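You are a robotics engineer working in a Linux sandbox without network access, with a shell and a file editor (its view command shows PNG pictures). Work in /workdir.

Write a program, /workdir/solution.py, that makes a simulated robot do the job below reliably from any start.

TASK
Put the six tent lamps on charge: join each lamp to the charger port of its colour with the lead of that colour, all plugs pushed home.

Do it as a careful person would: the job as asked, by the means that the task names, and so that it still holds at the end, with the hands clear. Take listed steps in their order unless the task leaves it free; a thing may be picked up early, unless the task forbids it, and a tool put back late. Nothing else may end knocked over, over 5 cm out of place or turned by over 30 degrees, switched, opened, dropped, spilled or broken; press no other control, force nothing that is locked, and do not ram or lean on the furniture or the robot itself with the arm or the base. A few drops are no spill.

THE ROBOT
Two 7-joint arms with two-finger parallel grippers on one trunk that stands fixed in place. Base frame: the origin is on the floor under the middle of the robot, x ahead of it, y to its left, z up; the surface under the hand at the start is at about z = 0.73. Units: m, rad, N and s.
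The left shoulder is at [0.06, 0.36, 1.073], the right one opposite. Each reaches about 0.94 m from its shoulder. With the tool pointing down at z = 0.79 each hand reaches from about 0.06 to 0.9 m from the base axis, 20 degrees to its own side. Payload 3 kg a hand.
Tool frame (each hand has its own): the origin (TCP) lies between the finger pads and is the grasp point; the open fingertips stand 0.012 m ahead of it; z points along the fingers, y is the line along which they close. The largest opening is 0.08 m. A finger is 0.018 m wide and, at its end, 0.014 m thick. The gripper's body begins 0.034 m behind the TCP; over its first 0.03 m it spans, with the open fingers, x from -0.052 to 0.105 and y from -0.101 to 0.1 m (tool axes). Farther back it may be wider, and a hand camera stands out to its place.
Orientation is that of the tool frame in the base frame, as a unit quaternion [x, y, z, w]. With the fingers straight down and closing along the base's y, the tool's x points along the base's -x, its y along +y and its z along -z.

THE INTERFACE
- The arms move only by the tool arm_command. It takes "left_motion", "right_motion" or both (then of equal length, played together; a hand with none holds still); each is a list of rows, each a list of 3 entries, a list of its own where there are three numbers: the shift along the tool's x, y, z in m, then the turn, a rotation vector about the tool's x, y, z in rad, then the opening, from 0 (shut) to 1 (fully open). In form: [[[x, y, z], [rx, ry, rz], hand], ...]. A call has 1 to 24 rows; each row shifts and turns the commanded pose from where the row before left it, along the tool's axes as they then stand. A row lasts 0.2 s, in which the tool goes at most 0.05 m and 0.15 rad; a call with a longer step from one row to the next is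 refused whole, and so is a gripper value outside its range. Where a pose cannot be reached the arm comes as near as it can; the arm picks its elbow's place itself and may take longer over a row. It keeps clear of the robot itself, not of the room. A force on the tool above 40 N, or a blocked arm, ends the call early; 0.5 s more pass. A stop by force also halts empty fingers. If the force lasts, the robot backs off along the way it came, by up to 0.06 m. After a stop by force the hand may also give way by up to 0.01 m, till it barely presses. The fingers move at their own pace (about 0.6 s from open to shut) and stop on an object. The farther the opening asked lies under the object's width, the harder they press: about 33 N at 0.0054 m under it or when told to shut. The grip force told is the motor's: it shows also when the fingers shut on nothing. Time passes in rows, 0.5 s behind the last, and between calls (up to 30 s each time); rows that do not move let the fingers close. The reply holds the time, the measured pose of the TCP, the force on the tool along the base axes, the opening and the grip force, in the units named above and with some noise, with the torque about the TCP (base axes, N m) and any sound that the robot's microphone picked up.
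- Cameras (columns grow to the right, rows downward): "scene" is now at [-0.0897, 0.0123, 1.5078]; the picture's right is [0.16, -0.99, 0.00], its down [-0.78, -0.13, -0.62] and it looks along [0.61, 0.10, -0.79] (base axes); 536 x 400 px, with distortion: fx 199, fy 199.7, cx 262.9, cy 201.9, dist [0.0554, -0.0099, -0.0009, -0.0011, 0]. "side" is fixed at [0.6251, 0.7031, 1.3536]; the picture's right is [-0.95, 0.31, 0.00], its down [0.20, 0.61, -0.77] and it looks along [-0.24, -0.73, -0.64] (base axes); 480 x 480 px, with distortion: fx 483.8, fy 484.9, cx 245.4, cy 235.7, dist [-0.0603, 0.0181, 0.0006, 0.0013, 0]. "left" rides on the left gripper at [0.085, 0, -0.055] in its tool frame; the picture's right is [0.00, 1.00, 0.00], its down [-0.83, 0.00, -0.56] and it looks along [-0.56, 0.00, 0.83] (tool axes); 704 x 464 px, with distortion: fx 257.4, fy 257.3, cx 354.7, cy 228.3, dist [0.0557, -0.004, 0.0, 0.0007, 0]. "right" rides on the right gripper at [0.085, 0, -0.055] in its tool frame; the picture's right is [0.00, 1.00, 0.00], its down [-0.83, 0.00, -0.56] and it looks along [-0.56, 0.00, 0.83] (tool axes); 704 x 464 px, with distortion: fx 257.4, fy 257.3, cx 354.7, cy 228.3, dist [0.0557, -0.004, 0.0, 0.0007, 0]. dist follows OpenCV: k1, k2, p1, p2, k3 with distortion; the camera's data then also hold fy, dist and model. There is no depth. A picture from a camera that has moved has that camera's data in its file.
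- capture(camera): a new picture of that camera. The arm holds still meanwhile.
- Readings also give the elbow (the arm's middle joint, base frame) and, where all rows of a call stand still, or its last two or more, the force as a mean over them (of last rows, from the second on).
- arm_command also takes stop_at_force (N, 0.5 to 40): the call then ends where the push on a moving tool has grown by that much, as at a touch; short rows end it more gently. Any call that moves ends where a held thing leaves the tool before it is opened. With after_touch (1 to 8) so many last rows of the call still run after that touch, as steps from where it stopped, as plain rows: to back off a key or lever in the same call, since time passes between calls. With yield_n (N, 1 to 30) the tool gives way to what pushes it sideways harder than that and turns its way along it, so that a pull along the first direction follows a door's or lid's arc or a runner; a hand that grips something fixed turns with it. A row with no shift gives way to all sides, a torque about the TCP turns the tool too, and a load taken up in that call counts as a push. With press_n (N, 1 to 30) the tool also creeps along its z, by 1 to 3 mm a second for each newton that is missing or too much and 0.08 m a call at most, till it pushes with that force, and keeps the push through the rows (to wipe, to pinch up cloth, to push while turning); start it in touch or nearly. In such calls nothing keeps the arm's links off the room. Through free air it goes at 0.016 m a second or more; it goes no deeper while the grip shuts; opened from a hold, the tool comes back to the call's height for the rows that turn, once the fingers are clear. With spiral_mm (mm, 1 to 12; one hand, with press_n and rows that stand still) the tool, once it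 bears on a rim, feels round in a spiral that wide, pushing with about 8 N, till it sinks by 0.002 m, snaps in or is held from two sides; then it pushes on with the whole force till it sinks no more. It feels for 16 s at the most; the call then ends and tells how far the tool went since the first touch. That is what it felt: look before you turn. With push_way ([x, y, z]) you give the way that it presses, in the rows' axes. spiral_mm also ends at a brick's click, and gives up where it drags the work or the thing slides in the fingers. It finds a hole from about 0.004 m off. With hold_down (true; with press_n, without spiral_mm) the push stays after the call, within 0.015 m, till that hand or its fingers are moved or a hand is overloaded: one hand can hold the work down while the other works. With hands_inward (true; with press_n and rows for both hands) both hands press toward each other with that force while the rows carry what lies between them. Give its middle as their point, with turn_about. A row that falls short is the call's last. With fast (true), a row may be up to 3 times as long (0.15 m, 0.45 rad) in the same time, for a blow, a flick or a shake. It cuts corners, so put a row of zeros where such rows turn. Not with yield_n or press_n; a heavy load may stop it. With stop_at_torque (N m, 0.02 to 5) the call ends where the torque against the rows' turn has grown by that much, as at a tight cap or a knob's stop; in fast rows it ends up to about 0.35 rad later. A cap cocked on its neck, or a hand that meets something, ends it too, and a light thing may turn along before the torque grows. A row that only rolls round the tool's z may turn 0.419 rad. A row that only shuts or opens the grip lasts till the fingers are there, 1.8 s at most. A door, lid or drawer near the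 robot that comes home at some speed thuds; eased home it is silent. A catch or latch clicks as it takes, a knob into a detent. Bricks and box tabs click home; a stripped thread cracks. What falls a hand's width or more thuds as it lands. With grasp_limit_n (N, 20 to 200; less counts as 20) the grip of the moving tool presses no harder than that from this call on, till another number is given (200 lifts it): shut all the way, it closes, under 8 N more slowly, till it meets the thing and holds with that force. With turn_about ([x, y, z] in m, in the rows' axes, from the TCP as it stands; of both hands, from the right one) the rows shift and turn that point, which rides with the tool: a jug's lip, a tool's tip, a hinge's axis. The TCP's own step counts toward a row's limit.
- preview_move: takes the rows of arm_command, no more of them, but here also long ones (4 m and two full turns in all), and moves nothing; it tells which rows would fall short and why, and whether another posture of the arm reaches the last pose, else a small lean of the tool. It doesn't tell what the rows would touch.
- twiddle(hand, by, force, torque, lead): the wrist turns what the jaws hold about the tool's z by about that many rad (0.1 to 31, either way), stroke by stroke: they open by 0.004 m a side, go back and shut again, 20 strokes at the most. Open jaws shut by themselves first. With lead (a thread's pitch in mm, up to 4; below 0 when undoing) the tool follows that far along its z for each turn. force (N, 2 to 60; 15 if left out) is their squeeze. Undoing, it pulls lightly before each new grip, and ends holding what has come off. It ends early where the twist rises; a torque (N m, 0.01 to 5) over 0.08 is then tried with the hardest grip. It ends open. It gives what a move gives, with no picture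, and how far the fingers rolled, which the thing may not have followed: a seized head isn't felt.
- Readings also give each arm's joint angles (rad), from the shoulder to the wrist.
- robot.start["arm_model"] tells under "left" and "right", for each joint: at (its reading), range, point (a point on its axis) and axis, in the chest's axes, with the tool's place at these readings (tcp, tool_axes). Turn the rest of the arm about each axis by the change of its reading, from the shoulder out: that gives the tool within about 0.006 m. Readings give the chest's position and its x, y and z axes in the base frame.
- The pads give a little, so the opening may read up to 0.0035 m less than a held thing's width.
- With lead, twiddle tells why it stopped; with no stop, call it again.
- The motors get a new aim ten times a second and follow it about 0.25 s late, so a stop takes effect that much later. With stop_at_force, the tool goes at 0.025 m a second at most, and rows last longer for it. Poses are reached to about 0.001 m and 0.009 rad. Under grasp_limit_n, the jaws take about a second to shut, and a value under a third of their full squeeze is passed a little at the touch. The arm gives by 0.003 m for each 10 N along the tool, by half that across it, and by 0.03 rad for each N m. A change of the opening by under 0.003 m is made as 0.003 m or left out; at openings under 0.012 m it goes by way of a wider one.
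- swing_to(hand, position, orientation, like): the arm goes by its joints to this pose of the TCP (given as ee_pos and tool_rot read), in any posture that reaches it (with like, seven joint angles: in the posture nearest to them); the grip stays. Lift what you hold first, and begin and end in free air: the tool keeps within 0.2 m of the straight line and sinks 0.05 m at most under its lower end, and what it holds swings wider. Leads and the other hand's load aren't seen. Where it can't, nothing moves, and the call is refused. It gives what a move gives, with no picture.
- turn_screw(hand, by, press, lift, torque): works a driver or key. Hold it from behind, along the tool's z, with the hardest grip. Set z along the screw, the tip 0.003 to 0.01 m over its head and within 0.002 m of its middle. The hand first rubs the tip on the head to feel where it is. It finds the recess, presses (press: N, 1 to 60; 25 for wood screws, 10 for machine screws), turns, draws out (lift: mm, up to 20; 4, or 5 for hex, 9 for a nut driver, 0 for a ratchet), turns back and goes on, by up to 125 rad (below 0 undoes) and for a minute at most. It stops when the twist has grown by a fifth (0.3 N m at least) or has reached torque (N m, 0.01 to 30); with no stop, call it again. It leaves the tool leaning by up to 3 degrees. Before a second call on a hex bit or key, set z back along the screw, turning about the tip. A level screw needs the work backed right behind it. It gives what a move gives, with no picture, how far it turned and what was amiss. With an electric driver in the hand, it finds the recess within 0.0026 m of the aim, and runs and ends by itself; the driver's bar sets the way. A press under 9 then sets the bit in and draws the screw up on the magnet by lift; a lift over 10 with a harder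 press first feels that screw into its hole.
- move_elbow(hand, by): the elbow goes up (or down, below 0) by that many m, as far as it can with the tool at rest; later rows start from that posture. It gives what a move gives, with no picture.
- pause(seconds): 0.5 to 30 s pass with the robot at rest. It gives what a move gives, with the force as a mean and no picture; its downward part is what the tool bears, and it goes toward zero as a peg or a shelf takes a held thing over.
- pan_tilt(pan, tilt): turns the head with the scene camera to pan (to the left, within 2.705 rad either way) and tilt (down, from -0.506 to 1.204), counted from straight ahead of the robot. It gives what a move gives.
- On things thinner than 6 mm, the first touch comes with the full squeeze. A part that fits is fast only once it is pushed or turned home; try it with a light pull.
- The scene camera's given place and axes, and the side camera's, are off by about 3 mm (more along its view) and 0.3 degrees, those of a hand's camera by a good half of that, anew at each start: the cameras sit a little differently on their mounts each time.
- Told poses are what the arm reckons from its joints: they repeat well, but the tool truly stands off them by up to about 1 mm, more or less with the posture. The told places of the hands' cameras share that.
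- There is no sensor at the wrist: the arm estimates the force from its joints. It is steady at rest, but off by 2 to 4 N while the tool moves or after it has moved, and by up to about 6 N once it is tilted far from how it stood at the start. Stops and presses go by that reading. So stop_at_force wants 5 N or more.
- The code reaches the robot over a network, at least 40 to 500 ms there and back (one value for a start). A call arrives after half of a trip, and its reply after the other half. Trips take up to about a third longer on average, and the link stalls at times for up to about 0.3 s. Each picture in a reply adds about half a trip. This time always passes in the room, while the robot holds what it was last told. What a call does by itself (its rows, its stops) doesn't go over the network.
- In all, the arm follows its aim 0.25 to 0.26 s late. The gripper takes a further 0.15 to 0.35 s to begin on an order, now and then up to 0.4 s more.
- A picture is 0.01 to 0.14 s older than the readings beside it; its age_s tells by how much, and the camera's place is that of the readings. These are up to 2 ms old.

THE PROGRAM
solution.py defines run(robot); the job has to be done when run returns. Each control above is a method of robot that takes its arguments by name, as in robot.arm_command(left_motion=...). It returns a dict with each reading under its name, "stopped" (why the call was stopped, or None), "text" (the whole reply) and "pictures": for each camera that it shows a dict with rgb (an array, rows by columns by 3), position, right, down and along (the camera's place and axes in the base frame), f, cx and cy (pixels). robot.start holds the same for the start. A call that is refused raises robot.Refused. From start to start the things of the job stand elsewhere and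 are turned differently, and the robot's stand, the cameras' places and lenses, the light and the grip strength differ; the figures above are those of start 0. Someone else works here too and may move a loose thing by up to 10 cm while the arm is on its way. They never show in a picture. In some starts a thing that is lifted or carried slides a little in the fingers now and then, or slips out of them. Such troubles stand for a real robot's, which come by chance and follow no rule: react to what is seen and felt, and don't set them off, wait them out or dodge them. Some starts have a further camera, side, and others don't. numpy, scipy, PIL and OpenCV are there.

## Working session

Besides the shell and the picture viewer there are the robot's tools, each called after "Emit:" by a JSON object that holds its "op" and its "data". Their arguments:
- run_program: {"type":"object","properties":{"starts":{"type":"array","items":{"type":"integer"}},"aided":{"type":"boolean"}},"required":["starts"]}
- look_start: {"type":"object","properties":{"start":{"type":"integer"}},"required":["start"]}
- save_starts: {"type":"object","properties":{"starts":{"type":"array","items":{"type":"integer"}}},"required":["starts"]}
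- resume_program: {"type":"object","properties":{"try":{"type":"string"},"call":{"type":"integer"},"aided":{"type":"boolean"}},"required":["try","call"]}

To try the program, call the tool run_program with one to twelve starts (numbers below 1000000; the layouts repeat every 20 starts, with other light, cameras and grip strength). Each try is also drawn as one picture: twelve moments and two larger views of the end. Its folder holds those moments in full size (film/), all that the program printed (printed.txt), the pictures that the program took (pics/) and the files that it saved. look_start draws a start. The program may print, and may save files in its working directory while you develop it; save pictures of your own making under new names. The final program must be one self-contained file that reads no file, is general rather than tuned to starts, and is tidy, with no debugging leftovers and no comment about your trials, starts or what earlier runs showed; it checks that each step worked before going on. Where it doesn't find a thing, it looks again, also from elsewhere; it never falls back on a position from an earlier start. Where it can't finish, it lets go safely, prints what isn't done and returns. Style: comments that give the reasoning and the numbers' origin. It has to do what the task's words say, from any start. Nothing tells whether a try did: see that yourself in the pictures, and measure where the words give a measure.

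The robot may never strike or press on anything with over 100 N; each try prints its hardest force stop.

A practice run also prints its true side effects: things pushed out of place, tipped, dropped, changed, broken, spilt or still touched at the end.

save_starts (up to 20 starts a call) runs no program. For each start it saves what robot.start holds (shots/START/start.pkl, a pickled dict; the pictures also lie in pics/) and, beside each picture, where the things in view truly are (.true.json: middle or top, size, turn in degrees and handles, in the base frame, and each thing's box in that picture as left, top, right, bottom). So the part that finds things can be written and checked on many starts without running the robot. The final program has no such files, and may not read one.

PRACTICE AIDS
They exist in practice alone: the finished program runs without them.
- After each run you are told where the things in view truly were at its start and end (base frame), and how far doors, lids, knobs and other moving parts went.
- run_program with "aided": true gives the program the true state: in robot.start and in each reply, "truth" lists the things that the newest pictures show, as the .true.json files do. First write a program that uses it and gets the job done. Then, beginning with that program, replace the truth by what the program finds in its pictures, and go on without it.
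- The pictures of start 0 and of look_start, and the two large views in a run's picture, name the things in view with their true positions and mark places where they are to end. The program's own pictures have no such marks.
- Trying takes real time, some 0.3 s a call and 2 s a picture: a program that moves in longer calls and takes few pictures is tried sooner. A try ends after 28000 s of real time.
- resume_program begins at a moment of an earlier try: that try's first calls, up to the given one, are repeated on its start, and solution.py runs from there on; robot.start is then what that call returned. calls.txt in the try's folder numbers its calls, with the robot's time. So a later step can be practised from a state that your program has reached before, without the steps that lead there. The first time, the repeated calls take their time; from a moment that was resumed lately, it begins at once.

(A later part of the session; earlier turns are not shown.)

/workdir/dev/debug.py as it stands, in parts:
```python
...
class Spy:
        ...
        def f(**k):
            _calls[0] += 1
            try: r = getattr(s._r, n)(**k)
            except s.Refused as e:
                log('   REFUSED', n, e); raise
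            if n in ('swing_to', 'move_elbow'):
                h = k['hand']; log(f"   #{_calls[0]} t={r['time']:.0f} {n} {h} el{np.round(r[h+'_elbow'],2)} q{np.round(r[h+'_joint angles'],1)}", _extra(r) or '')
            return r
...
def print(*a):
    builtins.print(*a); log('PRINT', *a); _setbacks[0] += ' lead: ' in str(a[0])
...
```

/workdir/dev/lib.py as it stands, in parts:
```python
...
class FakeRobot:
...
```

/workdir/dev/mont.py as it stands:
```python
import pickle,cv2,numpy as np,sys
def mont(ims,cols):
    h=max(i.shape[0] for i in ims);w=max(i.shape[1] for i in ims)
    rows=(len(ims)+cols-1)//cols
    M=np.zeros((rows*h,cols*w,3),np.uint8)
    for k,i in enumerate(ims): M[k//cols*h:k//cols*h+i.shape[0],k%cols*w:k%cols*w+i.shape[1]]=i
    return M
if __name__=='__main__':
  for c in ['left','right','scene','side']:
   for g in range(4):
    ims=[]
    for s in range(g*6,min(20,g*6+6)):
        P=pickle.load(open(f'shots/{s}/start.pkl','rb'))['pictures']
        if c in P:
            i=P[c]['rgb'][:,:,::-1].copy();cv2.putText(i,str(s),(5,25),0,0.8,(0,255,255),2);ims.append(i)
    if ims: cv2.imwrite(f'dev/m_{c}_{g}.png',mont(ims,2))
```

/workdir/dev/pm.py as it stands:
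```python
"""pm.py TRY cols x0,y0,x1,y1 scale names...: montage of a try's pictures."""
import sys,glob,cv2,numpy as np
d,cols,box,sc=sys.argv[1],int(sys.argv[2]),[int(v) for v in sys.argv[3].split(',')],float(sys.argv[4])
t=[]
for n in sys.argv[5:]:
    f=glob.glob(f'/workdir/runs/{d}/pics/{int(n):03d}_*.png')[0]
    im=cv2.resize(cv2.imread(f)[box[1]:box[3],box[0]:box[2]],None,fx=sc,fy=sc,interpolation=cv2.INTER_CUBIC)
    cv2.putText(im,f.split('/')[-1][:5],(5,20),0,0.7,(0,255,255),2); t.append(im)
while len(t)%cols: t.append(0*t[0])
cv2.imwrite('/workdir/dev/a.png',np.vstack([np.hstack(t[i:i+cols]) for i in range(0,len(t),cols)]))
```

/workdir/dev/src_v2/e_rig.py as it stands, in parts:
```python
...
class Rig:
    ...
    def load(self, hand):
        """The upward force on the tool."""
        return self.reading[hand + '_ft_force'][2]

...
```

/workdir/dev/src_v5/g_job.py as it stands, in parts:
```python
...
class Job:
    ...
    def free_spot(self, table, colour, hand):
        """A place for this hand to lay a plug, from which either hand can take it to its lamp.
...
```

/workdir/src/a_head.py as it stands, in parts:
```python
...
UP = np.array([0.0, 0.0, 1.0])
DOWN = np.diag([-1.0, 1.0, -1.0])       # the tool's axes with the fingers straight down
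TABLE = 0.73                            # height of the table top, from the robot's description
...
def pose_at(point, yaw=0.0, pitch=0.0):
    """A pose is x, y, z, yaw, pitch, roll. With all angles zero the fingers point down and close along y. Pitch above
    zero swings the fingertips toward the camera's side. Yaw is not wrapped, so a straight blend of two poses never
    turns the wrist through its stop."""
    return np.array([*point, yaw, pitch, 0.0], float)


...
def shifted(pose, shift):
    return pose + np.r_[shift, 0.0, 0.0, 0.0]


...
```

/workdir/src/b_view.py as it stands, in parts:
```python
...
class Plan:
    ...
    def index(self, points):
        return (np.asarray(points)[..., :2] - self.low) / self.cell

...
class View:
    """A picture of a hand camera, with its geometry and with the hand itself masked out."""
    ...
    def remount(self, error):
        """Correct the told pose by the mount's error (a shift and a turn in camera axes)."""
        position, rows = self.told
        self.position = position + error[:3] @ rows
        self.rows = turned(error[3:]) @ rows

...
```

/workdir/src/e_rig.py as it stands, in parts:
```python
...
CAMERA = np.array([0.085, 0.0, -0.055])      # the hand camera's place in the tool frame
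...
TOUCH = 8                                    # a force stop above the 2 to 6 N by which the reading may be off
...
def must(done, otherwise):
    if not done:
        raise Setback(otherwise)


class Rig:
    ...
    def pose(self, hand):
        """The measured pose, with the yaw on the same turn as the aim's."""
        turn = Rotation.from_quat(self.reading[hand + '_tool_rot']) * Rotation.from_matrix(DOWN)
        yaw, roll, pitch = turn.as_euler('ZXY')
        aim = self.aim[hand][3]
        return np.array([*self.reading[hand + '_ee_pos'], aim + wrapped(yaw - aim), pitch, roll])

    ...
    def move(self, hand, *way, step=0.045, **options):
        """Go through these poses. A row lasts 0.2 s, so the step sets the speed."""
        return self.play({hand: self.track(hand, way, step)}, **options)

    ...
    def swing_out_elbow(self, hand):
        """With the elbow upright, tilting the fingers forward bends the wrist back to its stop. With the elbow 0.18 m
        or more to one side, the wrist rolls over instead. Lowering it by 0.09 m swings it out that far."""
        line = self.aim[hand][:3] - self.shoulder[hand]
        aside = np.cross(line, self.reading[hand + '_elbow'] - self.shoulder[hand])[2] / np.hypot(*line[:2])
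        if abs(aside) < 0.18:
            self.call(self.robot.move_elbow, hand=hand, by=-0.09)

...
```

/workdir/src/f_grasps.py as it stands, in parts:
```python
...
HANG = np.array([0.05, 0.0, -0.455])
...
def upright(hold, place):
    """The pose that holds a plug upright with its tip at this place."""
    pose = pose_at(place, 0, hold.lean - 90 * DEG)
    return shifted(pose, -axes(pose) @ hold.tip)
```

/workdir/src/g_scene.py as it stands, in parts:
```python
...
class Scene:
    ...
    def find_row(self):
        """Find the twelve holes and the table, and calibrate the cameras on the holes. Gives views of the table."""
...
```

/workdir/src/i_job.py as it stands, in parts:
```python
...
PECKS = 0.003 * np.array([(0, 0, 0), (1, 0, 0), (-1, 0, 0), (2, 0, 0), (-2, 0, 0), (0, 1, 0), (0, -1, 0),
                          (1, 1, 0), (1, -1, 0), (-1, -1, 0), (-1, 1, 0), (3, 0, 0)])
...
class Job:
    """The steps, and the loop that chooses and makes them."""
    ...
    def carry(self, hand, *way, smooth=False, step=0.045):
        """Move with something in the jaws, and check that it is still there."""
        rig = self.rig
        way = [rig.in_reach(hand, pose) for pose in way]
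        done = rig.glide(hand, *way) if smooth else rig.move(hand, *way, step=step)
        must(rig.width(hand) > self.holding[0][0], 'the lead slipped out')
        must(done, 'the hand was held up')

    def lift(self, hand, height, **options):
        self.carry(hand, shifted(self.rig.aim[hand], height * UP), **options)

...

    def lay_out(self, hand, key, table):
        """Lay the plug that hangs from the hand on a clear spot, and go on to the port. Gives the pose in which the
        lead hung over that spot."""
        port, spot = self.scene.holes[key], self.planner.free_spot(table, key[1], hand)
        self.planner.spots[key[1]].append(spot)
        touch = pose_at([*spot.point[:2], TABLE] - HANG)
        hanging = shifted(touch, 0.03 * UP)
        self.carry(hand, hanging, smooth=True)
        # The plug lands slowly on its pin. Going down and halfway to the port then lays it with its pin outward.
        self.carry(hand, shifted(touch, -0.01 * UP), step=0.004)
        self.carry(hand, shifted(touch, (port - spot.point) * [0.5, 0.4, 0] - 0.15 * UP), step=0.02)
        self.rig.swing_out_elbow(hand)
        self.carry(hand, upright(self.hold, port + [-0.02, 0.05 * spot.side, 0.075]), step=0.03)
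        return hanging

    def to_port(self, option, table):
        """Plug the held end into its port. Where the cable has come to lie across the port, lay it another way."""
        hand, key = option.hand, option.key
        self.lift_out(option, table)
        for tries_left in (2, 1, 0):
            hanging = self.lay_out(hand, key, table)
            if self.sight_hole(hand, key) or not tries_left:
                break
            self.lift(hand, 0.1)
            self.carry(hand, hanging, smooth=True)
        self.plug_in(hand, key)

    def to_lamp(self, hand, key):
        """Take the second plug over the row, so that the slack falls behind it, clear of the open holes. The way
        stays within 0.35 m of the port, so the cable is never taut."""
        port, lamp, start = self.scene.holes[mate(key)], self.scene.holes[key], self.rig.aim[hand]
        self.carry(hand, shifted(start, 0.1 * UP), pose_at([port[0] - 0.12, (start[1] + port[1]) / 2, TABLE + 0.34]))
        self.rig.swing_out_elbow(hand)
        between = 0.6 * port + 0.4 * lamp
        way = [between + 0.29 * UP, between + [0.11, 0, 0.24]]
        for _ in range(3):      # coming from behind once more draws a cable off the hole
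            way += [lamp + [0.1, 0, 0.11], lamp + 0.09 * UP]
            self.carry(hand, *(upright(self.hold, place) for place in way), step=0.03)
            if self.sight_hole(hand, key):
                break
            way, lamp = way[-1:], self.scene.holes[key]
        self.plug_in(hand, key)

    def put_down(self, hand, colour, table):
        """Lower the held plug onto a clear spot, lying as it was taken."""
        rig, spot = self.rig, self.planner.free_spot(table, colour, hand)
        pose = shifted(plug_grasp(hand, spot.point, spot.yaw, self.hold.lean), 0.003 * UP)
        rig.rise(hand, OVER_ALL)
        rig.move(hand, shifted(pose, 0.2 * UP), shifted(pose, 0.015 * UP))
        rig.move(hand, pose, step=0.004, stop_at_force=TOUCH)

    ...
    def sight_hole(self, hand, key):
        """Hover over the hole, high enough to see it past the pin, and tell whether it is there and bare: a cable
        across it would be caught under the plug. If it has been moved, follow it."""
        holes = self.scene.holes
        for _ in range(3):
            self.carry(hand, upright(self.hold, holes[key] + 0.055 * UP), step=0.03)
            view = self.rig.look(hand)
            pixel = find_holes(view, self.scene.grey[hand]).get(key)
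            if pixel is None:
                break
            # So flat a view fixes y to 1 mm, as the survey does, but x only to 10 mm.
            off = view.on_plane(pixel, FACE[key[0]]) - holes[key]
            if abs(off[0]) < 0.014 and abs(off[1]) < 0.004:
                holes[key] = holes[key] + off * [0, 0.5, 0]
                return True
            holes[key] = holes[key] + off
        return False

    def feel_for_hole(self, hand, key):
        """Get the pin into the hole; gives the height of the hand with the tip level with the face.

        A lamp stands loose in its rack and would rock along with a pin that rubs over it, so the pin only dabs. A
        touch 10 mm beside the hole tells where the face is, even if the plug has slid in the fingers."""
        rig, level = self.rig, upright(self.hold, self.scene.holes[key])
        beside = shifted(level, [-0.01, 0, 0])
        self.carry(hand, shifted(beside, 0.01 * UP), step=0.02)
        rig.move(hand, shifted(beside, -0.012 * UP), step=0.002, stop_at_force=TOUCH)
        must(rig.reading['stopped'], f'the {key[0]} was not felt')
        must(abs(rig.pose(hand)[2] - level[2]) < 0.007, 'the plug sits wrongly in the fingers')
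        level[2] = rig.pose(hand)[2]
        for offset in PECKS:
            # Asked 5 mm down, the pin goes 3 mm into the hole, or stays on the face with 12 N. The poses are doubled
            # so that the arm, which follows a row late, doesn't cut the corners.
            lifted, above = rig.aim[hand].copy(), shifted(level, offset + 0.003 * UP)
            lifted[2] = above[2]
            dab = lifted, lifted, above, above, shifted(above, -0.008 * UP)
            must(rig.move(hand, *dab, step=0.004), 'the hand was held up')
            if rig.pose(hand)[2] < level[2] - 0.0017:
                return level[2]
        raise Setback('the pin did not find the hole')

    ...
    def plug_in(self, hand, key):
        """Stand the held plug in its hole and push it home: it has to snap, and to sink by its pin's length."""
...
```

```bash
cd /workdir; ls runs/030_start116 | head; sed -n 1,5p runs/030_start116/calls.txt | cut -c1-200; cat runs/030_start116/printed.txt; ls runs/030_start116/pics | grep png | tr '\n' ' '; grep -h "^push" runs/02[5-7]*/log.txt | awk '{print $2, int($4*2)/2}' | sort | uniq -c
```

```text
calls.txt
film
film.png
pics
printed.txt
solution.py
1 2.0 s arm_command
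2 2.2 s capture
3 2.6 s capture
4 5.5 s arm_command
5 5.7 s capture
Not done: no plug in the orange lamp.
000_left.png 000_right.png 000_scene.png 000_side.png 002_left.png 003_right.png 006_left.png 007_right.png 009_left.png 010_right.png 013_left.png 014_right.png 017_right.png 021_right.png 034_right.png 054_left.png 055_right.png 058_right.png 061_right.png 068_right.png 087_left.png 088_right.png 091_right.png 094_right.png 106_right.png 123_left.png 124_right.png 126_right.png 130_right.png 137_right.png 154_left.png 155_right.png 158_left.png 161_left.png 173_left.png 189_left.png 190_right.png 192_left.png 196_left.png 202_left.png 219_left.png 220_right.png 222_right.png 236_left.png 237_right.png 239_left.png 252_left.png 253_right.png 256_left.png 259_left.png 271_left.png 287_left.png 288_right.png 290_right.png 293_right.png 300_right.png 315_left.png 316_right.png 319_right.png 329_right.png 335_left.png 336_right.png 338_right.png 342_right.png 344_right.png 356_right.png 372_left.png 373_right.png 388_right.png 403_left.png 404_right.png 420_right.png 436_left.png 437_right.png 452_right.png 467_left.png 468_right.png 470_left.png 471_right.png 473_left.png 474_right.png 490_right.png 499_right.png 514_left.png 515_right.png 517_right.png 520_right.png 532_right.png 547_left.png 548_right.png 550_left.png 554_left.png 560_left.png 575_left.png 576_right.png 578_left.png 579_right.png 581_left.png 582_right.png       1 False 3
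      2 False 3.5
      1 False 4
      4 False 4.5
      3 False 5
      1 False 5.5
      1 False 6.5
      7 True 10
      1 True 10.5
      2 True 11
      1 True 11.5
      1 True 13.5
      1 True 14
      1 True 3
      1 True 7.5
      2 True 8
      6 True 8.5
    142 True 9
    272 True 9.5
```

```bash
cd /workdir; cat src/a_head.py; sed -n 1,200p src/c_holes.py
```

```text
"""Put six tent lamps on charge: join each lamp to the charger port of its colour with the lead of that colour.

The two hand cameras find the twelve holes and are calibrated on them. Then the table is mapped from above before
every step, and the cheapest of these steps is made:

    connect      take a lying plug and push it into its port or, if the other end is in, into its lamp
    rake         push a plug that lies too near the charger out into the open
    move_lead    lift a lead by its cable and lay it out, where neither plug can be reached
    lay_again    unplug a lead whose free end can't be taken, and lay it anew
    press_again  push once more on a plug that may not be home

A step checks itself by sight, by the width of the jaws, by touch and by the snap of the latch. If a check fails, the
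hand puts down what it holds, and the next map decides how to go on.

Units are m, rad and N. The robot's figures come from its description and its arm model. The sizes and colours of
leads, lamps and charger are measured on the parts; their places all come from the pictures.
"""
import functools
import itertools
from types import SimpleNamespace as Record

import cv2
import numpy as np
from scipy import ndimage, optimize, spatial
from scipy.spatial.transform import Rotation


# ----------------------------------------------------------------------------------------------------------- geometry

DEG = np.pi / 180
UP = np.array([0.0, 0.0, 1.0])
DOWN = np.diag([-1.0, 1.0, -1.0])       # the tool's axes with the fingers straight down
TABLE = 0.73                            # height of the table top, from the robot's description


def turned(vector):
    return Rotation.from_rotvec(vector).as_matrix()


def heading(angle):
    return np.array([np.cos(angle), np.sin(angle), 0.0])


def wrapped(angle):
    return (angle + np.pi) % (2 * np.pi) - np.pi


def ramp(value, low, high):
    """0 up to low, 1 from high on, and a straight line between."""
    return np.clip((value - low) / (high - low), 0.0, 1.0)


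def box_corners(xs, ys, zs):
    return np.array(list(itertools.product(xs, ys, zs)), float)


def pose_at(point, yaw=0.0, pitch=0.0):
    """A pose is x, y, z, yaw, pitch, roll. With all angles zero the fingers point down and close along y. Pitch above
    zero swings the fingertips toward the camera's side. Yaw is not wrapped, so a straight blend of two poses never
    turns the wrist through its stop."""
    return np.array([*point, yaw, pitch, 0.0], float)


def axes(pose):
    return Rotation.from_euler('ZXY', pose[[3, 5, 4]]).as_matrix() @ DOWN


def shifted(pose, shift):
    return pose + np.r_[shift, 0.0, 0.0, 0.0]


def blend(first, last, step=0.045):
    """Poses from first (left out) to last, a little closer together than the 0.05 m and 0.15 rad that a row may go.
    Under a roll, yaw and pitch are no longer square to each other; the two small terms allow for that."""
    change = last - first
    yaw, pitch, roll = abs(change[3:])
    turn = np.linalg.norm(change[3:]) + 0.4 * (min(yaw, roll) + abs(np.sin(last[5] + first[5])) * min(yaw, pitch))
    count = max(1, int(np.ceil(max(np.linalg.norm(change[:3]) / step, turn / 0.14) - 1e-9)))
    return [first + change * (i + 1) / count for i in range(count)]


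# ------------------------------------------------------------------------------------------------------------ colours

# Hue (degrees) and chroma of the five paints, measured against the grey of the table.
PAINT = {'red': (0, 0.85), 'orange': (31, 1.0), 'yellow': (55, 0.88), 'green': (137, 0.6), 'blue': (222, 1.05)}
COLOURS = (*PAINT, 'white')


def table_grey(view):
    """The white balance. The table is most of what lies 15 degrees or more under the horizon and is neither black
    nor coloured; paint and floor are more than a third saturated."""
    rows, columns = np.indices(view.clear.shape)[:, ::4, ::4]
    rays = np.dstack([(np.dstack([columns, rows]) - view.centre) / view.focal, np.ones(rows.shape)]) @ view.rows
    pixels = view.rgb[::4, ::4][(view.clear[::4, ::4] > 0) & (rays[..., 2] < -0.25)]
    high, low = pixels.max(1), pixels.min(1)
    pale = pixels[(high - low < 0.33 * high) & (high > 60)]
    return np.median(pale if len(pale) > 200 else pixels, axis=0).astype(np.float32)


def paint_layers(rgb, grey, light=1.0):
    """How much each pixel (0 to 1) shows each colour; light is the table's local brightness.

    Half of a paint's chroma counts in full, as a cable is only 3 px wide and blurs into the table. The ramps begin
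    above the table's grain and the camera's noise."""
    relative = (rgb / grey).astype(np.float32)
    hue, saturation, value = np.moveaxis(cv2.cvtColor(relative, cv2.COLOR_RGB2HSV), -1, 0)
    away = np.array([np.abs((hue - own + 180) % 360 - 180) for own, _ in PAINT.values()])
    nearest = np.where(away.min(0) < 40, away.argmin(0), -1)
    chroma = saturation * value / light
    layers = {name: (nearest == i) * ramp(chroma / full, 0.17, 0.5) * ramp(saturation, 0.15, 0.25)
              for i, (name, (_, full)) in enumerate(PAINT.items())}
    # White is about 1.5 times as bright as the table, unless the sensor clips before that.
    top = np.minimum(1.5, 252 / (grey.max() * light))
    layers['white'] = (ramp(relative.min(-1) / light, 1 + 0.2 * (top - 1), 1 + 0.7 * (top - 1))
                       * (1 - ramp(saturation, 0.17, 0.25)))
    return {name: layer.astype(np.float32) for name, layer in layers.items()}


# -------------------------------------------------------------------------------------------------------------- holes

# The height of the face round a hole, and the radius of the painted disc on it. A hole's key is (kind, colour).
FACE = {'port': TABLE + 0.069, 'lamp': TABLE + 0.094}
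DISC = {'port': 0.0145, 'lamp': 0.026}
HOLES = [(kind, colour) for colour in COLOURS for kind in FACE]


def mate(key):
    """The hole for the other end of the same lead."""
    return 'lamp' if key[0] == 'port' else 'port', key[1]


def circle(radius):
    return radius * np.array([heading(angle) for angle in np.arange(16) * np.pi / 8])


def find_holes(view, grey):
    """Open holes in sight: a dark dot in an evenly painted disc. Gives {key: pixel}."""
    level = (FACE['port'] + FACE['lamp']) / 2
    reach = np.clip(4 * (view.position[2] - level), 0.01, 0.42)     # flatter than 1 in 4, a view shows no dot
    plan = Plan(view.position - reach, view.position + reach)
    rgb, seen = view.warp(plan.points(level))
    # A dot is darker than all of a ring 7 mm from its middle, which a line or an edge is not.
    bright = plan.blurred(rgb.max(-1), 0.001)
    ring = cv2.circle(np.zeros((15, 15), np.uint8), (7, 7), 7, 1, 1)
    depth = 1 - bright / np.maximum(cv2.erode(bright, ring), 1)
    peaks = (depth > 0.15) & (depth == cv2.dilate(depth, np.ones((9, 9), np.uint8))) & seen
    found = {}
    for index, kind in itertools.product(np.argwhere(peaks), DISC):
        centre = view.on_plane(view.project(np.append(plan.place(index), level)), FACE[kind])
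        colour, score = rate_disc(view, grey, centre, kind)
        if score > found.get((kind, colour), (0,))[0]:
            found[kind, colour] = (score, dot_centre(view, centre))
    return {key: view.project(point) for key, (_, point) in found.items()}


def rate_disc(view, grey, centre, kind):
    """The colour of the disc round a dot, and how well it fits this kind of hole (0 if not at all). It is probed on
    three rings: beside the dot, well inside the rim and well outside it."""
    colours, visible = view.warp(centre + np.array([circle(r) for r in (0.007, 0.72 * DISC[kind], 1.25 * DISC[kind])]))
    if not visible[0].all() or visible.mean() < 0.75:
        return None, 0
    paint = np.median(colours[0], axis=0)
    alike = np.linalg.norm(colours - paint, axis=-1) < 0.17 * np.linalg.norm(paint)     # shading stays within this
    inside, outside = alike[:2][visible[:2]].mean(), alike[2][visible[2]].mean()
    layers = paint_layers(paint[None, None], grey)
    colour = max(layers, key=lambda name: layers[name][0, 0])
    if kind == 'lamp':      # seen at a slant, it shows its painted side along half of its rim
        ends = outside < 0.6
    else:                   # a port has the charger's dark top round it
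        ends = outside < 0.4 and ((colours[2] / grey).max(-1) < 1.1).mean() > 0.6
    return colour, inside - 0.5 * outside if inside > 0.85 and ends and layers[colour][0, 0] > 0.5 else 0


def dot_centre(view, point):
    """The middle of the dark dot near this point, to a fraction of a pixel: the centroid of what is darker than the
    paint, in a window twice the dot's size."""
    for _ in range(3):
        points = Plan(point - 0.0055, point + 0.0055, 0.00025).points(point[2])
        bright = view.warp(points)[0].sum(-1)
        inside = np.linalg.norm(points - point, axis=-1) < 0.0052
        weight = np.maximum(0.88 * np.percentile(bright[inside], 80) - bright, 0) * inside + 1e-9
        point = np.tensordot(weight, points, 2) / weight.sum()
    return point


def adjust(sightings):
    """Fit the holes and the errors of both cameras' mounts to sightings (view, key, pixel).

    The mounts are said to be off by about 1.5 mm and 0.003 rad, and a dot is found to half a pixel. Views with the
    wrist turned differently separate the mounts from the holes' places. Gives the holes and each hand's correction."""
    agree = 0.012           # a third of the ports' spacing, and more than a mount can account for
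    keys = sorted({key for _, key, _ in sightings})
    first = {}
    for key in keys:        # begin from the sighting that most others agree with
        places = np.array([view.on_plane(pixel, FACE[key[0]]) for view, k, pixel in sightings[::-1] if k == key])
        first[key] = places[(spatial.distance.cdist(places, places) < agree).sum(1).argmax()]
    sightings = [(view, key, pixel) for view, key, pixel in sightings
                 if np.linalg.norm(view.on_plane(pixel, FACE[key[0]]) - first[key]) < agree]
    views = {view for view, _, _ in sightings}
    spread = np.tile([0.0015] * 3 + [0.003] * 3, 2)

    def unpack(x):
        mounts = dict(zip(('left', 'right'), (x[:12] * spread).reshape(2, 6)))
        for view in views:
            view.remount(mounts[view.hand])
        return {key: first[key] + 0.001 * np.append(xy, 0) for key, xy in zip(keys, x[12:].reshape(-1, 2))}, mounts

    def misfit(x):
        holes, _ = unpack(x)
        return np.concatenate([x[:12]] + [(view.project(holes[key]) - pixel) / 0.5 for view, key, pixel in sightings])

    return unpack(optimize.least_squares(misfit, np.zeros(12 + 2 * len(keys)), loss='soft_l1', f_scale=2.0).x)
```

```bash
cd /workdir; python3 dev/pm.py 030_start116 3 0,0,704,464 0.85 316 336 356 373 404 437 468 499 582; sed -n '295,345p' runs/030_start116/calls.txt | tr '\n' ';'
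```

```text
295 606.1 s arm_command;296 611.2 s arm_command;297 611.4 s capture;298 614.3 s arm_command;299 614.5 s capture;300 617.8 s arm_command;301 619.2 s arm_command;302 620.5 s arm_command;303 625.2 s arm_command;304 630.0 s arm_command;305 632.7 s arm_command;306 635.4 s arm_command;307 638.3 s move_elbow;308 640.5 s arm_command;309 641.8 s arm_command;310 642.0 s capture;311 643.4 s arm_command;312 645.6 s arm_command;313 648.0 s arm_command;314 648.9 s arm_command;315 649.8 s arm_command;316 650.7 s arm_command;317 651.6 s arm_command;318 652.5 s arm_command;319 653.9 s arm_command;320 654.9 s arm_command;321 656.6 s arm_command;322 660.6 s swing_to;323 663.1 s swing_to;324 665.1 s arm_command;325 665.4 s capture;326 665.7 s capture;327 671.1 s arm_command;328 674.4 s move_elbow;329 677.4 s arm_command;330 678.7 s arm_command;331 679.8 s arm_command;332 681.5 s arm_command;333 682.8 s arm_command;334 687.5 s arm_command;335 692.2 s arm_command;336 695.0 s arm_command;337 697.6 s arm_command;338 699.9 s arm_command;339 701.1 s arm_command;340 701.3 s capture;341 702.7 s arm_command;342 705.0 s arm_command;343 707.3 s arm_command;344 708.2 s arm_command;345 709.1 s arm_command;
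```

View /workdir/dev/a.png

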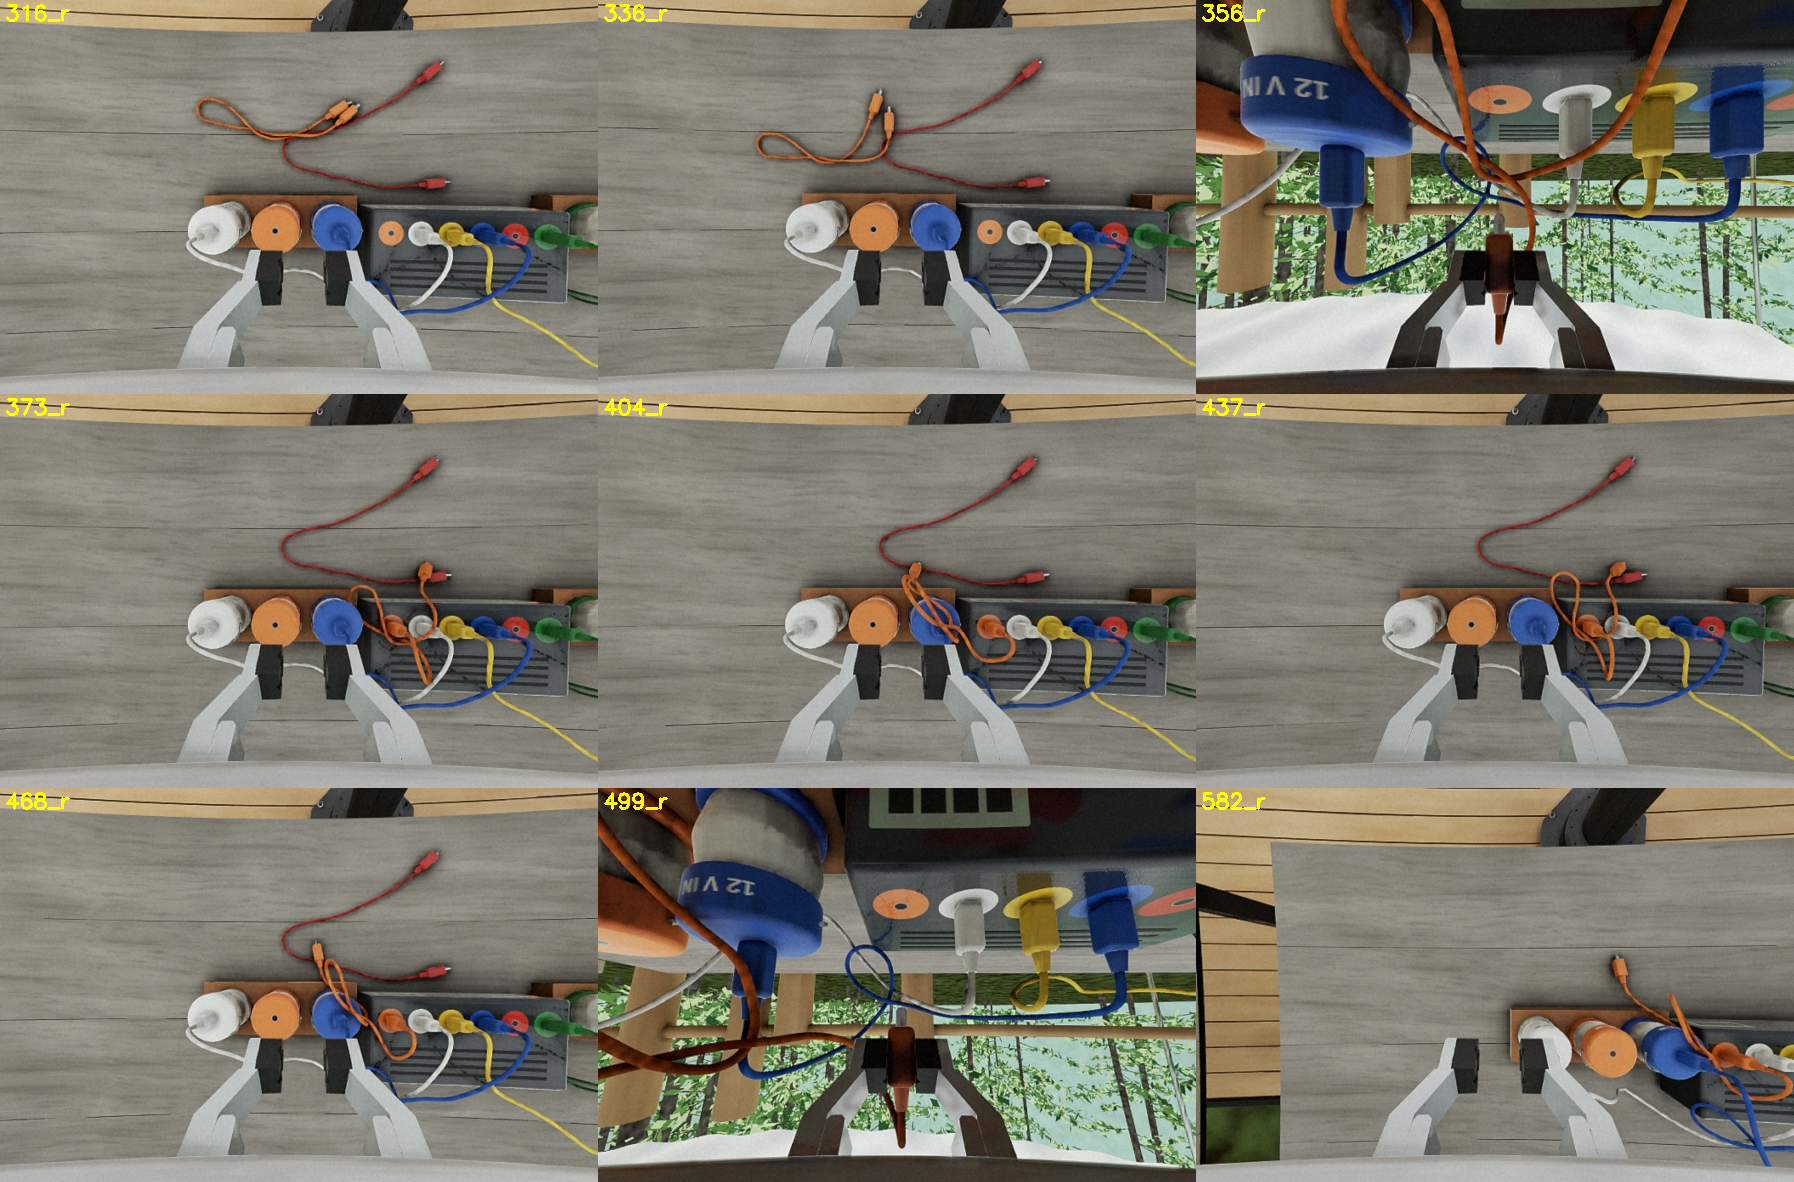

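```bash
cd /workdir; sed -n 1,75p src/b_view.py; cat runs/030_start116/pics/002_left.json; echo; cat dev/lib.py | head -40; sed -n 1,16p runs/030_start116/calls.txt | tr '\n' ';'
```

```text
# ----------------------------------------------------------------------------------------------------------- pictures

class Plan:
    """A square grid on a level plane; rows run along x and columns along y."""

    def __init__(self, low, high, cell=0.001):
        self.low, self.cell = np.array(low[:2], float), cell
        self.shape = tuple(np.ceil((np.array(high[:2]) - self.low) / cell).astype(int) + 1)

    def points(self, z):
        x, y = np.indices(self.shape) * self.cell
        return np.stack([x + self.low[0], y + self.low[1], np.full(self.shape, z)], -1)

    def place(self, index):
        return self.low + np.asarray(index) * self.cell

    def index(self, points):
        return (np.asarray(points)[..., :2] - self.low) / self.cell

    def sample(self, layer, points, order=1):
        return ndimage.map_coordinates(layer, np.moveaxis(self.index(points), -1, 0), order=order)

    def at(self, layer, point):
        return self.sample(layer, point[None])[0]

    def blurred(self, layer, sigma):
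        return cv2.GaussianBlur(layer, (0, 0), sigma / self.cell)


class View:
    """A picture of a hand camera, with its geometry and with the hand itself masked out."""

    def __init__(self, picture, hand, pose, opening):
        self.hand = hand
        self.rgb = np.asarray(picture['rgb'], np.float32)
        self.focal = np.array([picture['f'], picture.get('fy', picture['f'])])
        self.centre = np.array([picture['cx'], picture['cy']])
        self.dist = np.array(picture.get('dist', np.zeros(5)), float)
        self.told = (np.array(picture['position'], float),
                     np.array([picture['right'], picture['down'], picture['along']], float))
        self.position, self.rows = self.told
        self.clear = np.ones(self.rgb.shape[:2], np.uint8)
        self.clear[-36:] = 0                      # the palm fills the lowest rows
        for side in (1, -1):
            # A finger with 3 mm to spare: its 18 x 14 mm end, and the root that widens toward the palm.
            inner = opening / 2 - 0.003
            finger = np.r_[box_corners((-0.012, 0.012), (side * inner, side * (inner + 0.02)), (0.015,)),
                           box_corners((-0.014, 0.016), (side * inner, side * (inner + 0.035)), (-0.04,))]
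            self.hide(pose[:3] + finger @ axes(pose).T, self.clear)

    def remount(self, error):
        """Correct the told pose by the mount's error (a shift and a turn in camera axes)."""
        position, rows = self.told
        self.position = position + error[:3] @ rows
        self.rows = turned(error[3:]) @ rows

    def project(self, points):
        """Pixels by OpenCV's lens model. Its polynomial is valid only out to the picture's corners, at a squared
        radius of under 3, so points beyond are kept from folding back in."""
        local = (np.asarray(points) - self.position) @ self.rows.T
        depth = np.maximum(local[..., 2], 1e-4)
        x, y = np.clip(local[..., 0] / depth, -2.5, 2.5), np.clip(local[..., 1] / depth, -2.5, 2.5)
        k1, k2, p1, p2, k3 = self.dist
        r2 = x * x + y * y
        held = np.minimum(r2, 3.0)
        gain = 1 + held * (k1 + held * (k2 + held * k3))
        return np.stack([x * gain + 2 * p1 * x * y + p2 * (r2 + 2 * x * x),
                         y * gain + p1 * (r2 + 2 * y * y) + 2 * p2 * x * y], -1) * self.focal + self.centre

    def on_plane(self, pixel, z):
        matrix = np.array([[self.focal[0], 0, self.centre[0]], [0, self.focal[1], self.centre[1]], [0, 0, 1]])
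        flat = cv2.undistortPoints(np.array(pixel, float).reshape(1, 1, 2), matrix, self.dist)
        ray = np.append(flat.ravel(), 1) @ self.rows
{"position": [0.5997, 0.2014, 1.1294], "right": [-0.0004, 1.0, -0.0004], "down": [0.925, 0.0006, 0.38], "along": [0.38, -0.0002, -0.925], "f": 257.4, "cx": 354.7, "cy": 228.3, "fy": 257.3, "dist": [0.0557, -0.004, 0.0, 0.0007, 0], "model": "radial", "age_s": 0.034}
import glob,pickle,sys,os,json
sys.path.insert(0,'/workdir/dev')
for _f in sorted(glob.glob('/workdir/src/[a-y]_*.py')): exec(compile(open(_f).read(),_f,'exec'))
from mont import mont
np.set_printoptions(precision=4,suppress=True,linewidth=200)
def pkview(f):
    p=pickle.load(open(f,'rb'));v=View(p,p['hand'],np.array(p['tcp']),Rotation.from_quat(p['quat']).as_matrix(),p['width']);v.truth=p.get('truth');return v
def save(ims,cols=1,name='a',sc=1):
    ims=[np.clip(i,0,255).astype(np.uint8) for i in ims];ims=[(i[:,:,::-1] if i.ndim==3 else np.dstack([i]*3)) for i in ims]
    m=mont(ims,cols)
    if sc!=1: m=cv2.resize(m,None,fx=sc,fy=sc,interpolation=cv2.INTER_AREA if sc<1 else cv2.INTER_CUBIC)
    cv2.imwrite(f'/workdir/dev/{name}.png',m)
RUNS=sorted(glob.glob('/workdir/runs/008_*'),key=lambda s:int(s.split('start')[1]))
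def truth_plugs(run):
    s=int(run.split('start')[1].split('/')[0])%20;T={}
    for c in ['scene','left','right','side']:
        for t in json.load(open(f'/workdir/shots/{s}/pics/000_{c}.true.json'))['things']:
            if 'plug' in t['name']: T[tuple(t['centre'])]=t['name'].split()[0]
    return [(c,np.array(p)) for p,c in T.items()]
def log(*a): print(*a)
def rundir(r): return glob.glob(f'/workdir/runs/{r}')[0] if 'start' in r else glob.glob(f'/workdir/runs/{r}_*')[0]
def numbers(r, kind='v'): return sorted(int(f[-8:-4]) for f in glob.glob(rundir(r) + f'/{kind}[0-9]*.pkl'))
def loadview(r, n, mount=None):
    p = pickle.load(open(f'{rundir(r)}/v{n:04d}.pkl', 'rb'))
    pic = dict(rgb=p['rgb'], f=p['focal'][0], fy=p['focal'][1], cx=p['centre'][0], cy=p['centre'][1], dist=p['dist'], position=p['told'][0], right=p['told'][1][0], down=p['told'][1][1], along=p['told'][1][2])
    y, ro, pi = Rotation.from_matrix(p['tool_axes'] @ DOWN).as_euler('ZXY'); v = View(pic, p['hand'], np.r_[p['tool'], y, pi, ro], p['opening']); v.remount(p['mount'] if mount is None else mount[p['hand']]); v.number = n
    return v
def loadstate(r, n): return pickle.load(open(f'{rundir(r)}/s{n:04d}.pkl', 'rb'))
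class FakeRobot:
    def __init__(s): s.start = pickle.load(open('/workdir/shots/0/start.pkl', 'rb'))
def loadjob(r, n):
    j = Job(FakeRobot()); s = loadstate(r, n); j.rig.mount = s['mount']; j.planner.tried = s['failures']; j.planner.spots = s['spots']
    for k in ('holes', 'filled', 'middle', 'outline', 'grey'): setattr(j.scene, k, s[k])
    return j, [loadview(r, k, j.rig.mount) for k in [k for k in numbers(r) if k <= n][-2:]]
1 2.0 s arm_command;2 2.2 s capture;3 2.6 s capture;4 5.5 s arm_command;5 5.7 s capture;6 6.0 s capture;7 9.1 s arm_command;8 9.3 s capture;9 9.6 s capture;10 11.5 s arm_command;11 11.7 s capture;12 12.0 s capture;13 27.8 s arm_command;14 28.0 s capture;15 30.1 s arm_command;16 33.0 s arm_command;
```

```bash
cd /workdir; grep -n "^PIN\|^BODY\|^RELIEF\|^PIN_TIP\|CABLE_LENGTH" src/d_table.py; for f in runs/02[5-8]*/log.txt; do grep -E "^(push|feel_for_hole|grip_standing|PRINT)" $f | awk -v f=$f '{a[NR]=$0} END{for(i=1;i<=NR;i++){split(a[i],w," "); if(w[1]=="push" && a[i-1] ~ /^feel/ && (w[2]=="False" || w[4]<8.6 || w[4]>11)) print substr(f,6,12), substr(a[i-1],15), "|", a[i], "|", (a[i+1] ~ /^grip/ ? a[i+2] : "-"), "|", (a[i+3] ~ /^grip/ ? a[i+4] : "")}}'; done; cat runs/02[5-8]*/log.txt | grep "^feel_for_hole ('lamp" | awk '{print int($5+100.5)-100}' | sort -n | uniq -c | tr '\n' ';'
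```

```text
59:PIN_TIP, BODY, RELIEF = 0.023, 0.0138, 0.024
60:PIN = PIN_TIP - BODY
62:CABLE_LENGTH = 0.43
025_start43/ ('port', 'red') face -1.8 peck [-3.  0.] sank 2.5 | push False depth 3.4 | push True depth 10.8 | 
025_start45/ ('port', 'white') face 1.6 peck [6. 0.] sank 2.3 | push False depth 4.3 | push True depth 13.5 | 
025_start50/ ('port', 'blue') face 0.8 peck [0. 0.] sank 2.6 | push True depth 7.9 | - | 
025_start59/ ('port', 'yellow') face 3.2 peck [0. 0.] sank 3.5 | push True depth 8.0 | - | 
025_start62/ ('lamp', 'white') face -2.1 peck [0. 0.] sank 2.7 | push False depth 4.7 | push True depth 9.4 | 
026_start54/ ('port', 'blue') face 1.9 peck [3. 0.] sank 2.2 | push False depth 5.3 | push True depth 11.4 | 
026_start54/ ('lamp', 'white') face -2.2 peck [6. 0.] sank 2.0 | push False depth 3.8 | push True depth 8.1 | 
027_start65/ ('lamp', 'white') face -2.4 peck [6. 0.] sank 2.5 | push False depth 3.8 | push True depth 9.3 | 
027_start66/ ('lamp', 'white') face -1.3 peck [0. 0.] sank 2.5 | push False depth 4.8 | push True depth 10.2 | 
027_start66/ ('lamp', 'red') face 2.7 peck [3. 0.] sank 2.8 | push False depth 5.6 | push True depth 11.8 | 
027_start70/ ('port', 'yellow') face -5.1 peck [0. 0.] sank 2.8 | push False depth 6.6 | push True depth 3.4 | 
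027_start73/ ('port', 'white') face 2.9 peck [0. 0.] sank 2.8 | push False depth 5.3 | push True depth 14.2 | 
027_start76/ ('port', 'red') face -0.9 peck [3. 0.] sank 2.7 | push False depth 4.6 | push True depth 10.3 | 
027_start76/ ('port', 'orange') face 0.1 peck [0. 0.] sank 2.9 | push False depth 4.7 | push True depth 8.8 | 
027_start82/ ('lamp', 'white') face 0.6 peck [0. 0.] sank 2.8 | push False depth 5.4 | push True depth 11.2 | 
028_start1/l ('port', 'yellow') face 0.7 peck [6. 0.] sank 2.5 | push False depth 5.2 | push True depth 7.7 | 
028_start11/ ('lamp', 'orange') face 0.5 peck [6. 0.] sank 2.3 | push False depth 4.5 | push True depth 10.7 | 
028_start20/ ('port', 'yellow') face 0.8 peck [3. 0.] sank 2.4 | push False depth 5.4 | push True depth 10.6 | 
028_start28/ ('lamp', 'green') face 2.3 peck [0. 0.] sank 2.8 | push False depth 7.5 | push True depth 15.8 | 
028_start34/ ('port', 'white') face 0.9 peck [0. 0.] sank 2.9 | push False depth 7.5 | push True depth 7.4 | 
028_start36/ ('lamp', 'orange') face -1.9 peck [0. 0.] sank 2.3 | push False depth 2.9 | push False depth 6.8 | push False depth 4.9
      1 -6;      1 -5;      3 -3;     19 -2;     51 -1;    113 0;     75 1;     17 2;      4 3;
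```

```bash
cd /workdir; cp src/i_job.py dev/i_job_030.py; python3 - <<'EOF'
import re
p='src/i_job.py'; s=open(p).read()

old=s[s.index("    def lay_out(self, hand, key, table):"):s.index("    def to_port(self")]
new='''    def lay_out(self, hand, key, table):
        """Lay the plug that hangs from the hand on a clear spot, and go on to the port. Gives the pose in which the
        lead hung over that spot.

        A lead that has been laid twice in vain may have a loop twisted into it and hang short. So the hand then goes
        down farther each time, up to the 0.2 m of cable that a loop as wide as a lamp takes."""
        spots, port = self.planner.spots[key[1]], self.scene.holes[key]
        short, spot = np.clip(0.1 * (len(spots) - 1), 0, 0.2), self.planner.free_spot(table, key[1], hand)
        spots.append(spot)
        touch = pose_at([*spot.point[:2], TABLE] - HANG)
        hanging = shifted(touch, 0.03 * UP)
        self.carry(hand, hanging, smooth=True)
        # The plug lands slowly on its pin. Going down and halfway to the port then lays it with its pin outward.
        self.carry(hand, shifted(touch, -(0.01 + short) * UP), step=0.004)
        self.carry(hand, shifted(touch, (port - spot.point) * [0.5, 0.4, 0] - (0.15 + short / 3) * UP), step=0.02)
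        self.rig.swing_out_elbow(hand)
        self.carry(hand, upright(self.hold, port + [-0.02, 0.05 * spot.side, 0.075]), step=0.03)
        return hanging

'''
s=s.replace(old,new)

old=s[s.index("        between = 0.6 * port + 0.4 * lamp"):s.index("    def put_down(self")]
new='''        between = 0.6 * port + 0.4 * lamp
        self.carry_upright(hand, between + 0.29 * UP, between + [0.11, 0, 0.24], lamp + [0.1, 0, 0.11], lamp + 0.09 * UP)
        for _ in range(2):
            if self.sight_hole(hand, key):
                break
            self.sweep_lamp(hand, key)
        # The slack may hang lower than the pin. Coming down behind the lamp's rim keeps it off the top.
        self.carry_upright(hand, *(self.scene.holes[key] + [0.03, 0, height] for height in (0.045, 0.01)))
        self.plug_in(hand, key)

'''
s=s.replace(old,new)

s=s.replace('''    def lift(self, hand, height, **options):''','''    def carry_upright(self, hand, *places):
        """Take the held plug's tip through these places near the row, at a pace that doesn't swing its cable."""
        self.carry(hand, *(upright(self.hold, place) for place in places), step=0.03)

    def lift(self, hand, height, **options):''')
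s=s.replace("self.carry(hand, upright(self.hold, port + [-0.02, 0.05 * spot.side, 0.075]), step=0.03)","self.carry_upright(hand, port + [-0.02, 0.05 * spot.side, 0.075])")
s=s.replace("self.carry(hand, upright(self.hold, holes[key] + 0.055 * UP), step=0.03)","self.carry_upright(hand, holes[key] + 0.055 * UP)")

old=s[s.index("    def feel_for_hole(self"):s.index("        for offset in PECKS:")]
new='''    def touch_face(self, hand, key, offset):
        """Touch beside a hole with the pin. Gives the pose with the tip at the hole's mouth, at the height that was
        felt: that holds even if the plug has slid in the fingers."""
        rig, level = self.rig, upright(self.hold, self.scene.holes[key])
        beside = shifted(level, offset)
        self.carry(hand, shifted(beside, 0.01 * UP), step=0.02)
        rig.move(hand, shifted(beside, -0.012 * UP), step=0.002, stop_at_force=TOUCH)
        must(rig.reading['stopped'], f'the {key[0]} was not felt')
        must(abs(rig.pose(hand)[2] - level[2]) < 0.007, 'the plug sits wrongly in the fingers')
        level[2] = rig.pose(hand)[2]
        return level

    def sweep_lamp(self, hand, key):
        """Push a cable off the back of a lamp's top. The pin passes 7 mm beside the hole and 1 mm over the face, under
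        the cable's middle."""
        first, last = np.array([[-0.015, 0.007, 0.001], [0.035, 0.007, 0.001]])
        level = self.touch_face(hand, key, first)
        self.rig.move(hand, shifted(level, first))
        self.rig.move(hand, shifted(level, last), step=0.004, stop_at_force=TOUCH)
        self.lift(hand, 0.02)

    def feel_for_hole(self, hand, key):
        """Get the pin into the hole; gives the height of the hand with the tip level with the face. A lamp stands loose
        in its rack and would rock along with a pin that rubs over it, so the pin only dabs."""
        rig, level = self.rig, self.touch_face(hand, key, [-0.01, 0, 0])
'''
s=s.replace(old,new)
open(p,'w').write(s)
EOF
awk 'length>120{print FILENAME": "FNR}' src/*.py
cat > dev/mkstate.py <<'EOF'
"""mkstate.py TRY...: the survey's result of these tries, from their first pictures -> dev/states.py"""
from lib import *
import base64
from PIL import Image
def view(f):
    p = json.load(open(f[:-4] + '.json')); p['rgb'] = np.array(Image.open(f).convert('RGB'))
    right, down, along = (np.array(p[k]) for k in ('right', 'down', 'along'))
    s, c = 0.56, 0.83; n = np.hypot(s, c); s, c = s / n, c / n
    A = np.array([-c * down - s * along, right, -s * down + c * along]).T
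    y, ro, pi = Rotation.from_matrix(A @ DOWN).as_euler('ZXY')
    return View(p, 'left' if 'left' in f else 'right', np.r_[p['position'] - A @ CAMERA, y, pi, ro], 0.02)
out = {}
for t in sys.argv[1:]:
    files = iter(f for f in sorted(glob.glob(f'/workdir/runs/{t}/pics/*.png')) if '/000_' not in f)
    j = Job(FakeRobot())
    def look_from(*a):
        vs = [view(next(files)), view(next(files))]; assert [v.hand for v in vs] == ['left', 'right']
        for v in vs: v.remount(j.rig.mount[v.hand])
        return vs
    j.scene.look_from = look_from
    j.scene.find_row()
    st = {k: getattr(j.scene, k) for k in ('holes', 'middle', 'outline', 'grey')}
    print(t, len(st['holes']), st['middle'], {k[1]: v[:2].round(3).tolist() for k, v in st['holes'].items() if k[0] == 'lamp'}, type(st['outline']))
    out[t] = dict(st, mount=j.rig.mount, posture=j.rig.posture)
open('/workdir/dev/states.py', 'w').write('\nSTATES = pickle.loads(__import__("base64").b64decode(%r))\n' % base64.b64encode(pickle.dumps(out)))
EOF
cd dev; python3 mkstate.py 030_start116 030_start119 030_start130; ls -la states.py; cd ..; sed -n '345,358p' runs/030_start116/calls.txt | tr '\n' ';'; echo; sed -n '340,354p' runs/030_start119/calls.txt | tr '\n' ';';echo; sed -n '258,276p' runs/030_start130/calls.txt | tr '\n' ';'
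```

```text
src/i_job.py: 153
030_start116 12 [ 0.6879 -0.0582  0.799 ] {'blue': [0.68, -0.218], 'green': [0.68, 0.119], 'orange': [0.68, -0.29], 'red': [0.68, 0.263], 'white': [0.679, -0.361], 'yellow': [0.68, 0.191]} <class 'numpy.ndarray'>
030_start119 12 [0.6298 0.0999 0.799 ] {'blue': [0.629, -0.067], 'green': [0.63, 0.268], 'orange': [0.63, -0.14], 'red': [0.63, 0.412], 'white': [0.63, -0.211], 'yellow': [0.63, 0.34]} <class 'numpy.ndarray'>
030_start130 12 [0.5759 0.0577 0.799 ] {'blue': [0.581, -0.118], 'green': [0.581, 0.218], 'orange': [0.581, -0.19], 'red': [0.581, 0.361], 'white': [0.582, -0.261], 'yellow': [0.581, 0.289]} <class 'numpy.ndarray'>
-rw-r--r-- 1 agent agent 6120 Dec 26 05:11 states.py
345 709.1 s arm_command;346 710.0 s arm_command;347 710.9 s arm_command;348 711.8 s arm_command;349 713.1 s arm_command;350 714.2 s arm_command;351 715.9 s arm_command;352 720.5 s swing_to;353 722.9 s swing_to;354 725.2 s arm_command;355 725.4 s capture;356 725.7 s capture;357 730.3 s arm_command;358 733.5 s move_elbow;
340 659.4 s capture;341 665.3 s arm_command;342 665.5 s capture;343 667.6 s arm_command;344 670.4 s arm_command;345 670.6 s capture;346 672.5 s arm_command;347 675.0 s arm_command;348 677.9 s move_elbow;349 683.2 s arm_command;350 684.2 s arm_command;351 684.3 s capture;352 685.7 s arm_command;353 687.8 s arm_command;354 690.0 s arm_command;
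258 487.1 s capture;259 489.1 s arm_command;260 492.7 s arm_command;261 492.8 s capture;262 494.8 s arm_command;263 497.9 s arm_command;264 500.9 s move_elbow;265 505.7 s arm_command;266 507.5 s arm_command;267 507.6 s capture;268 510.4 s arm_command;269 511.4 s arm_command;270 511.6 s capture;271 514.3 s arm_command;272 515.3 s arm_command;273 515.5 s capture;274 516.8 s arm_command;275 519.0 s arm_command;276 521.2 s arm_command;
```

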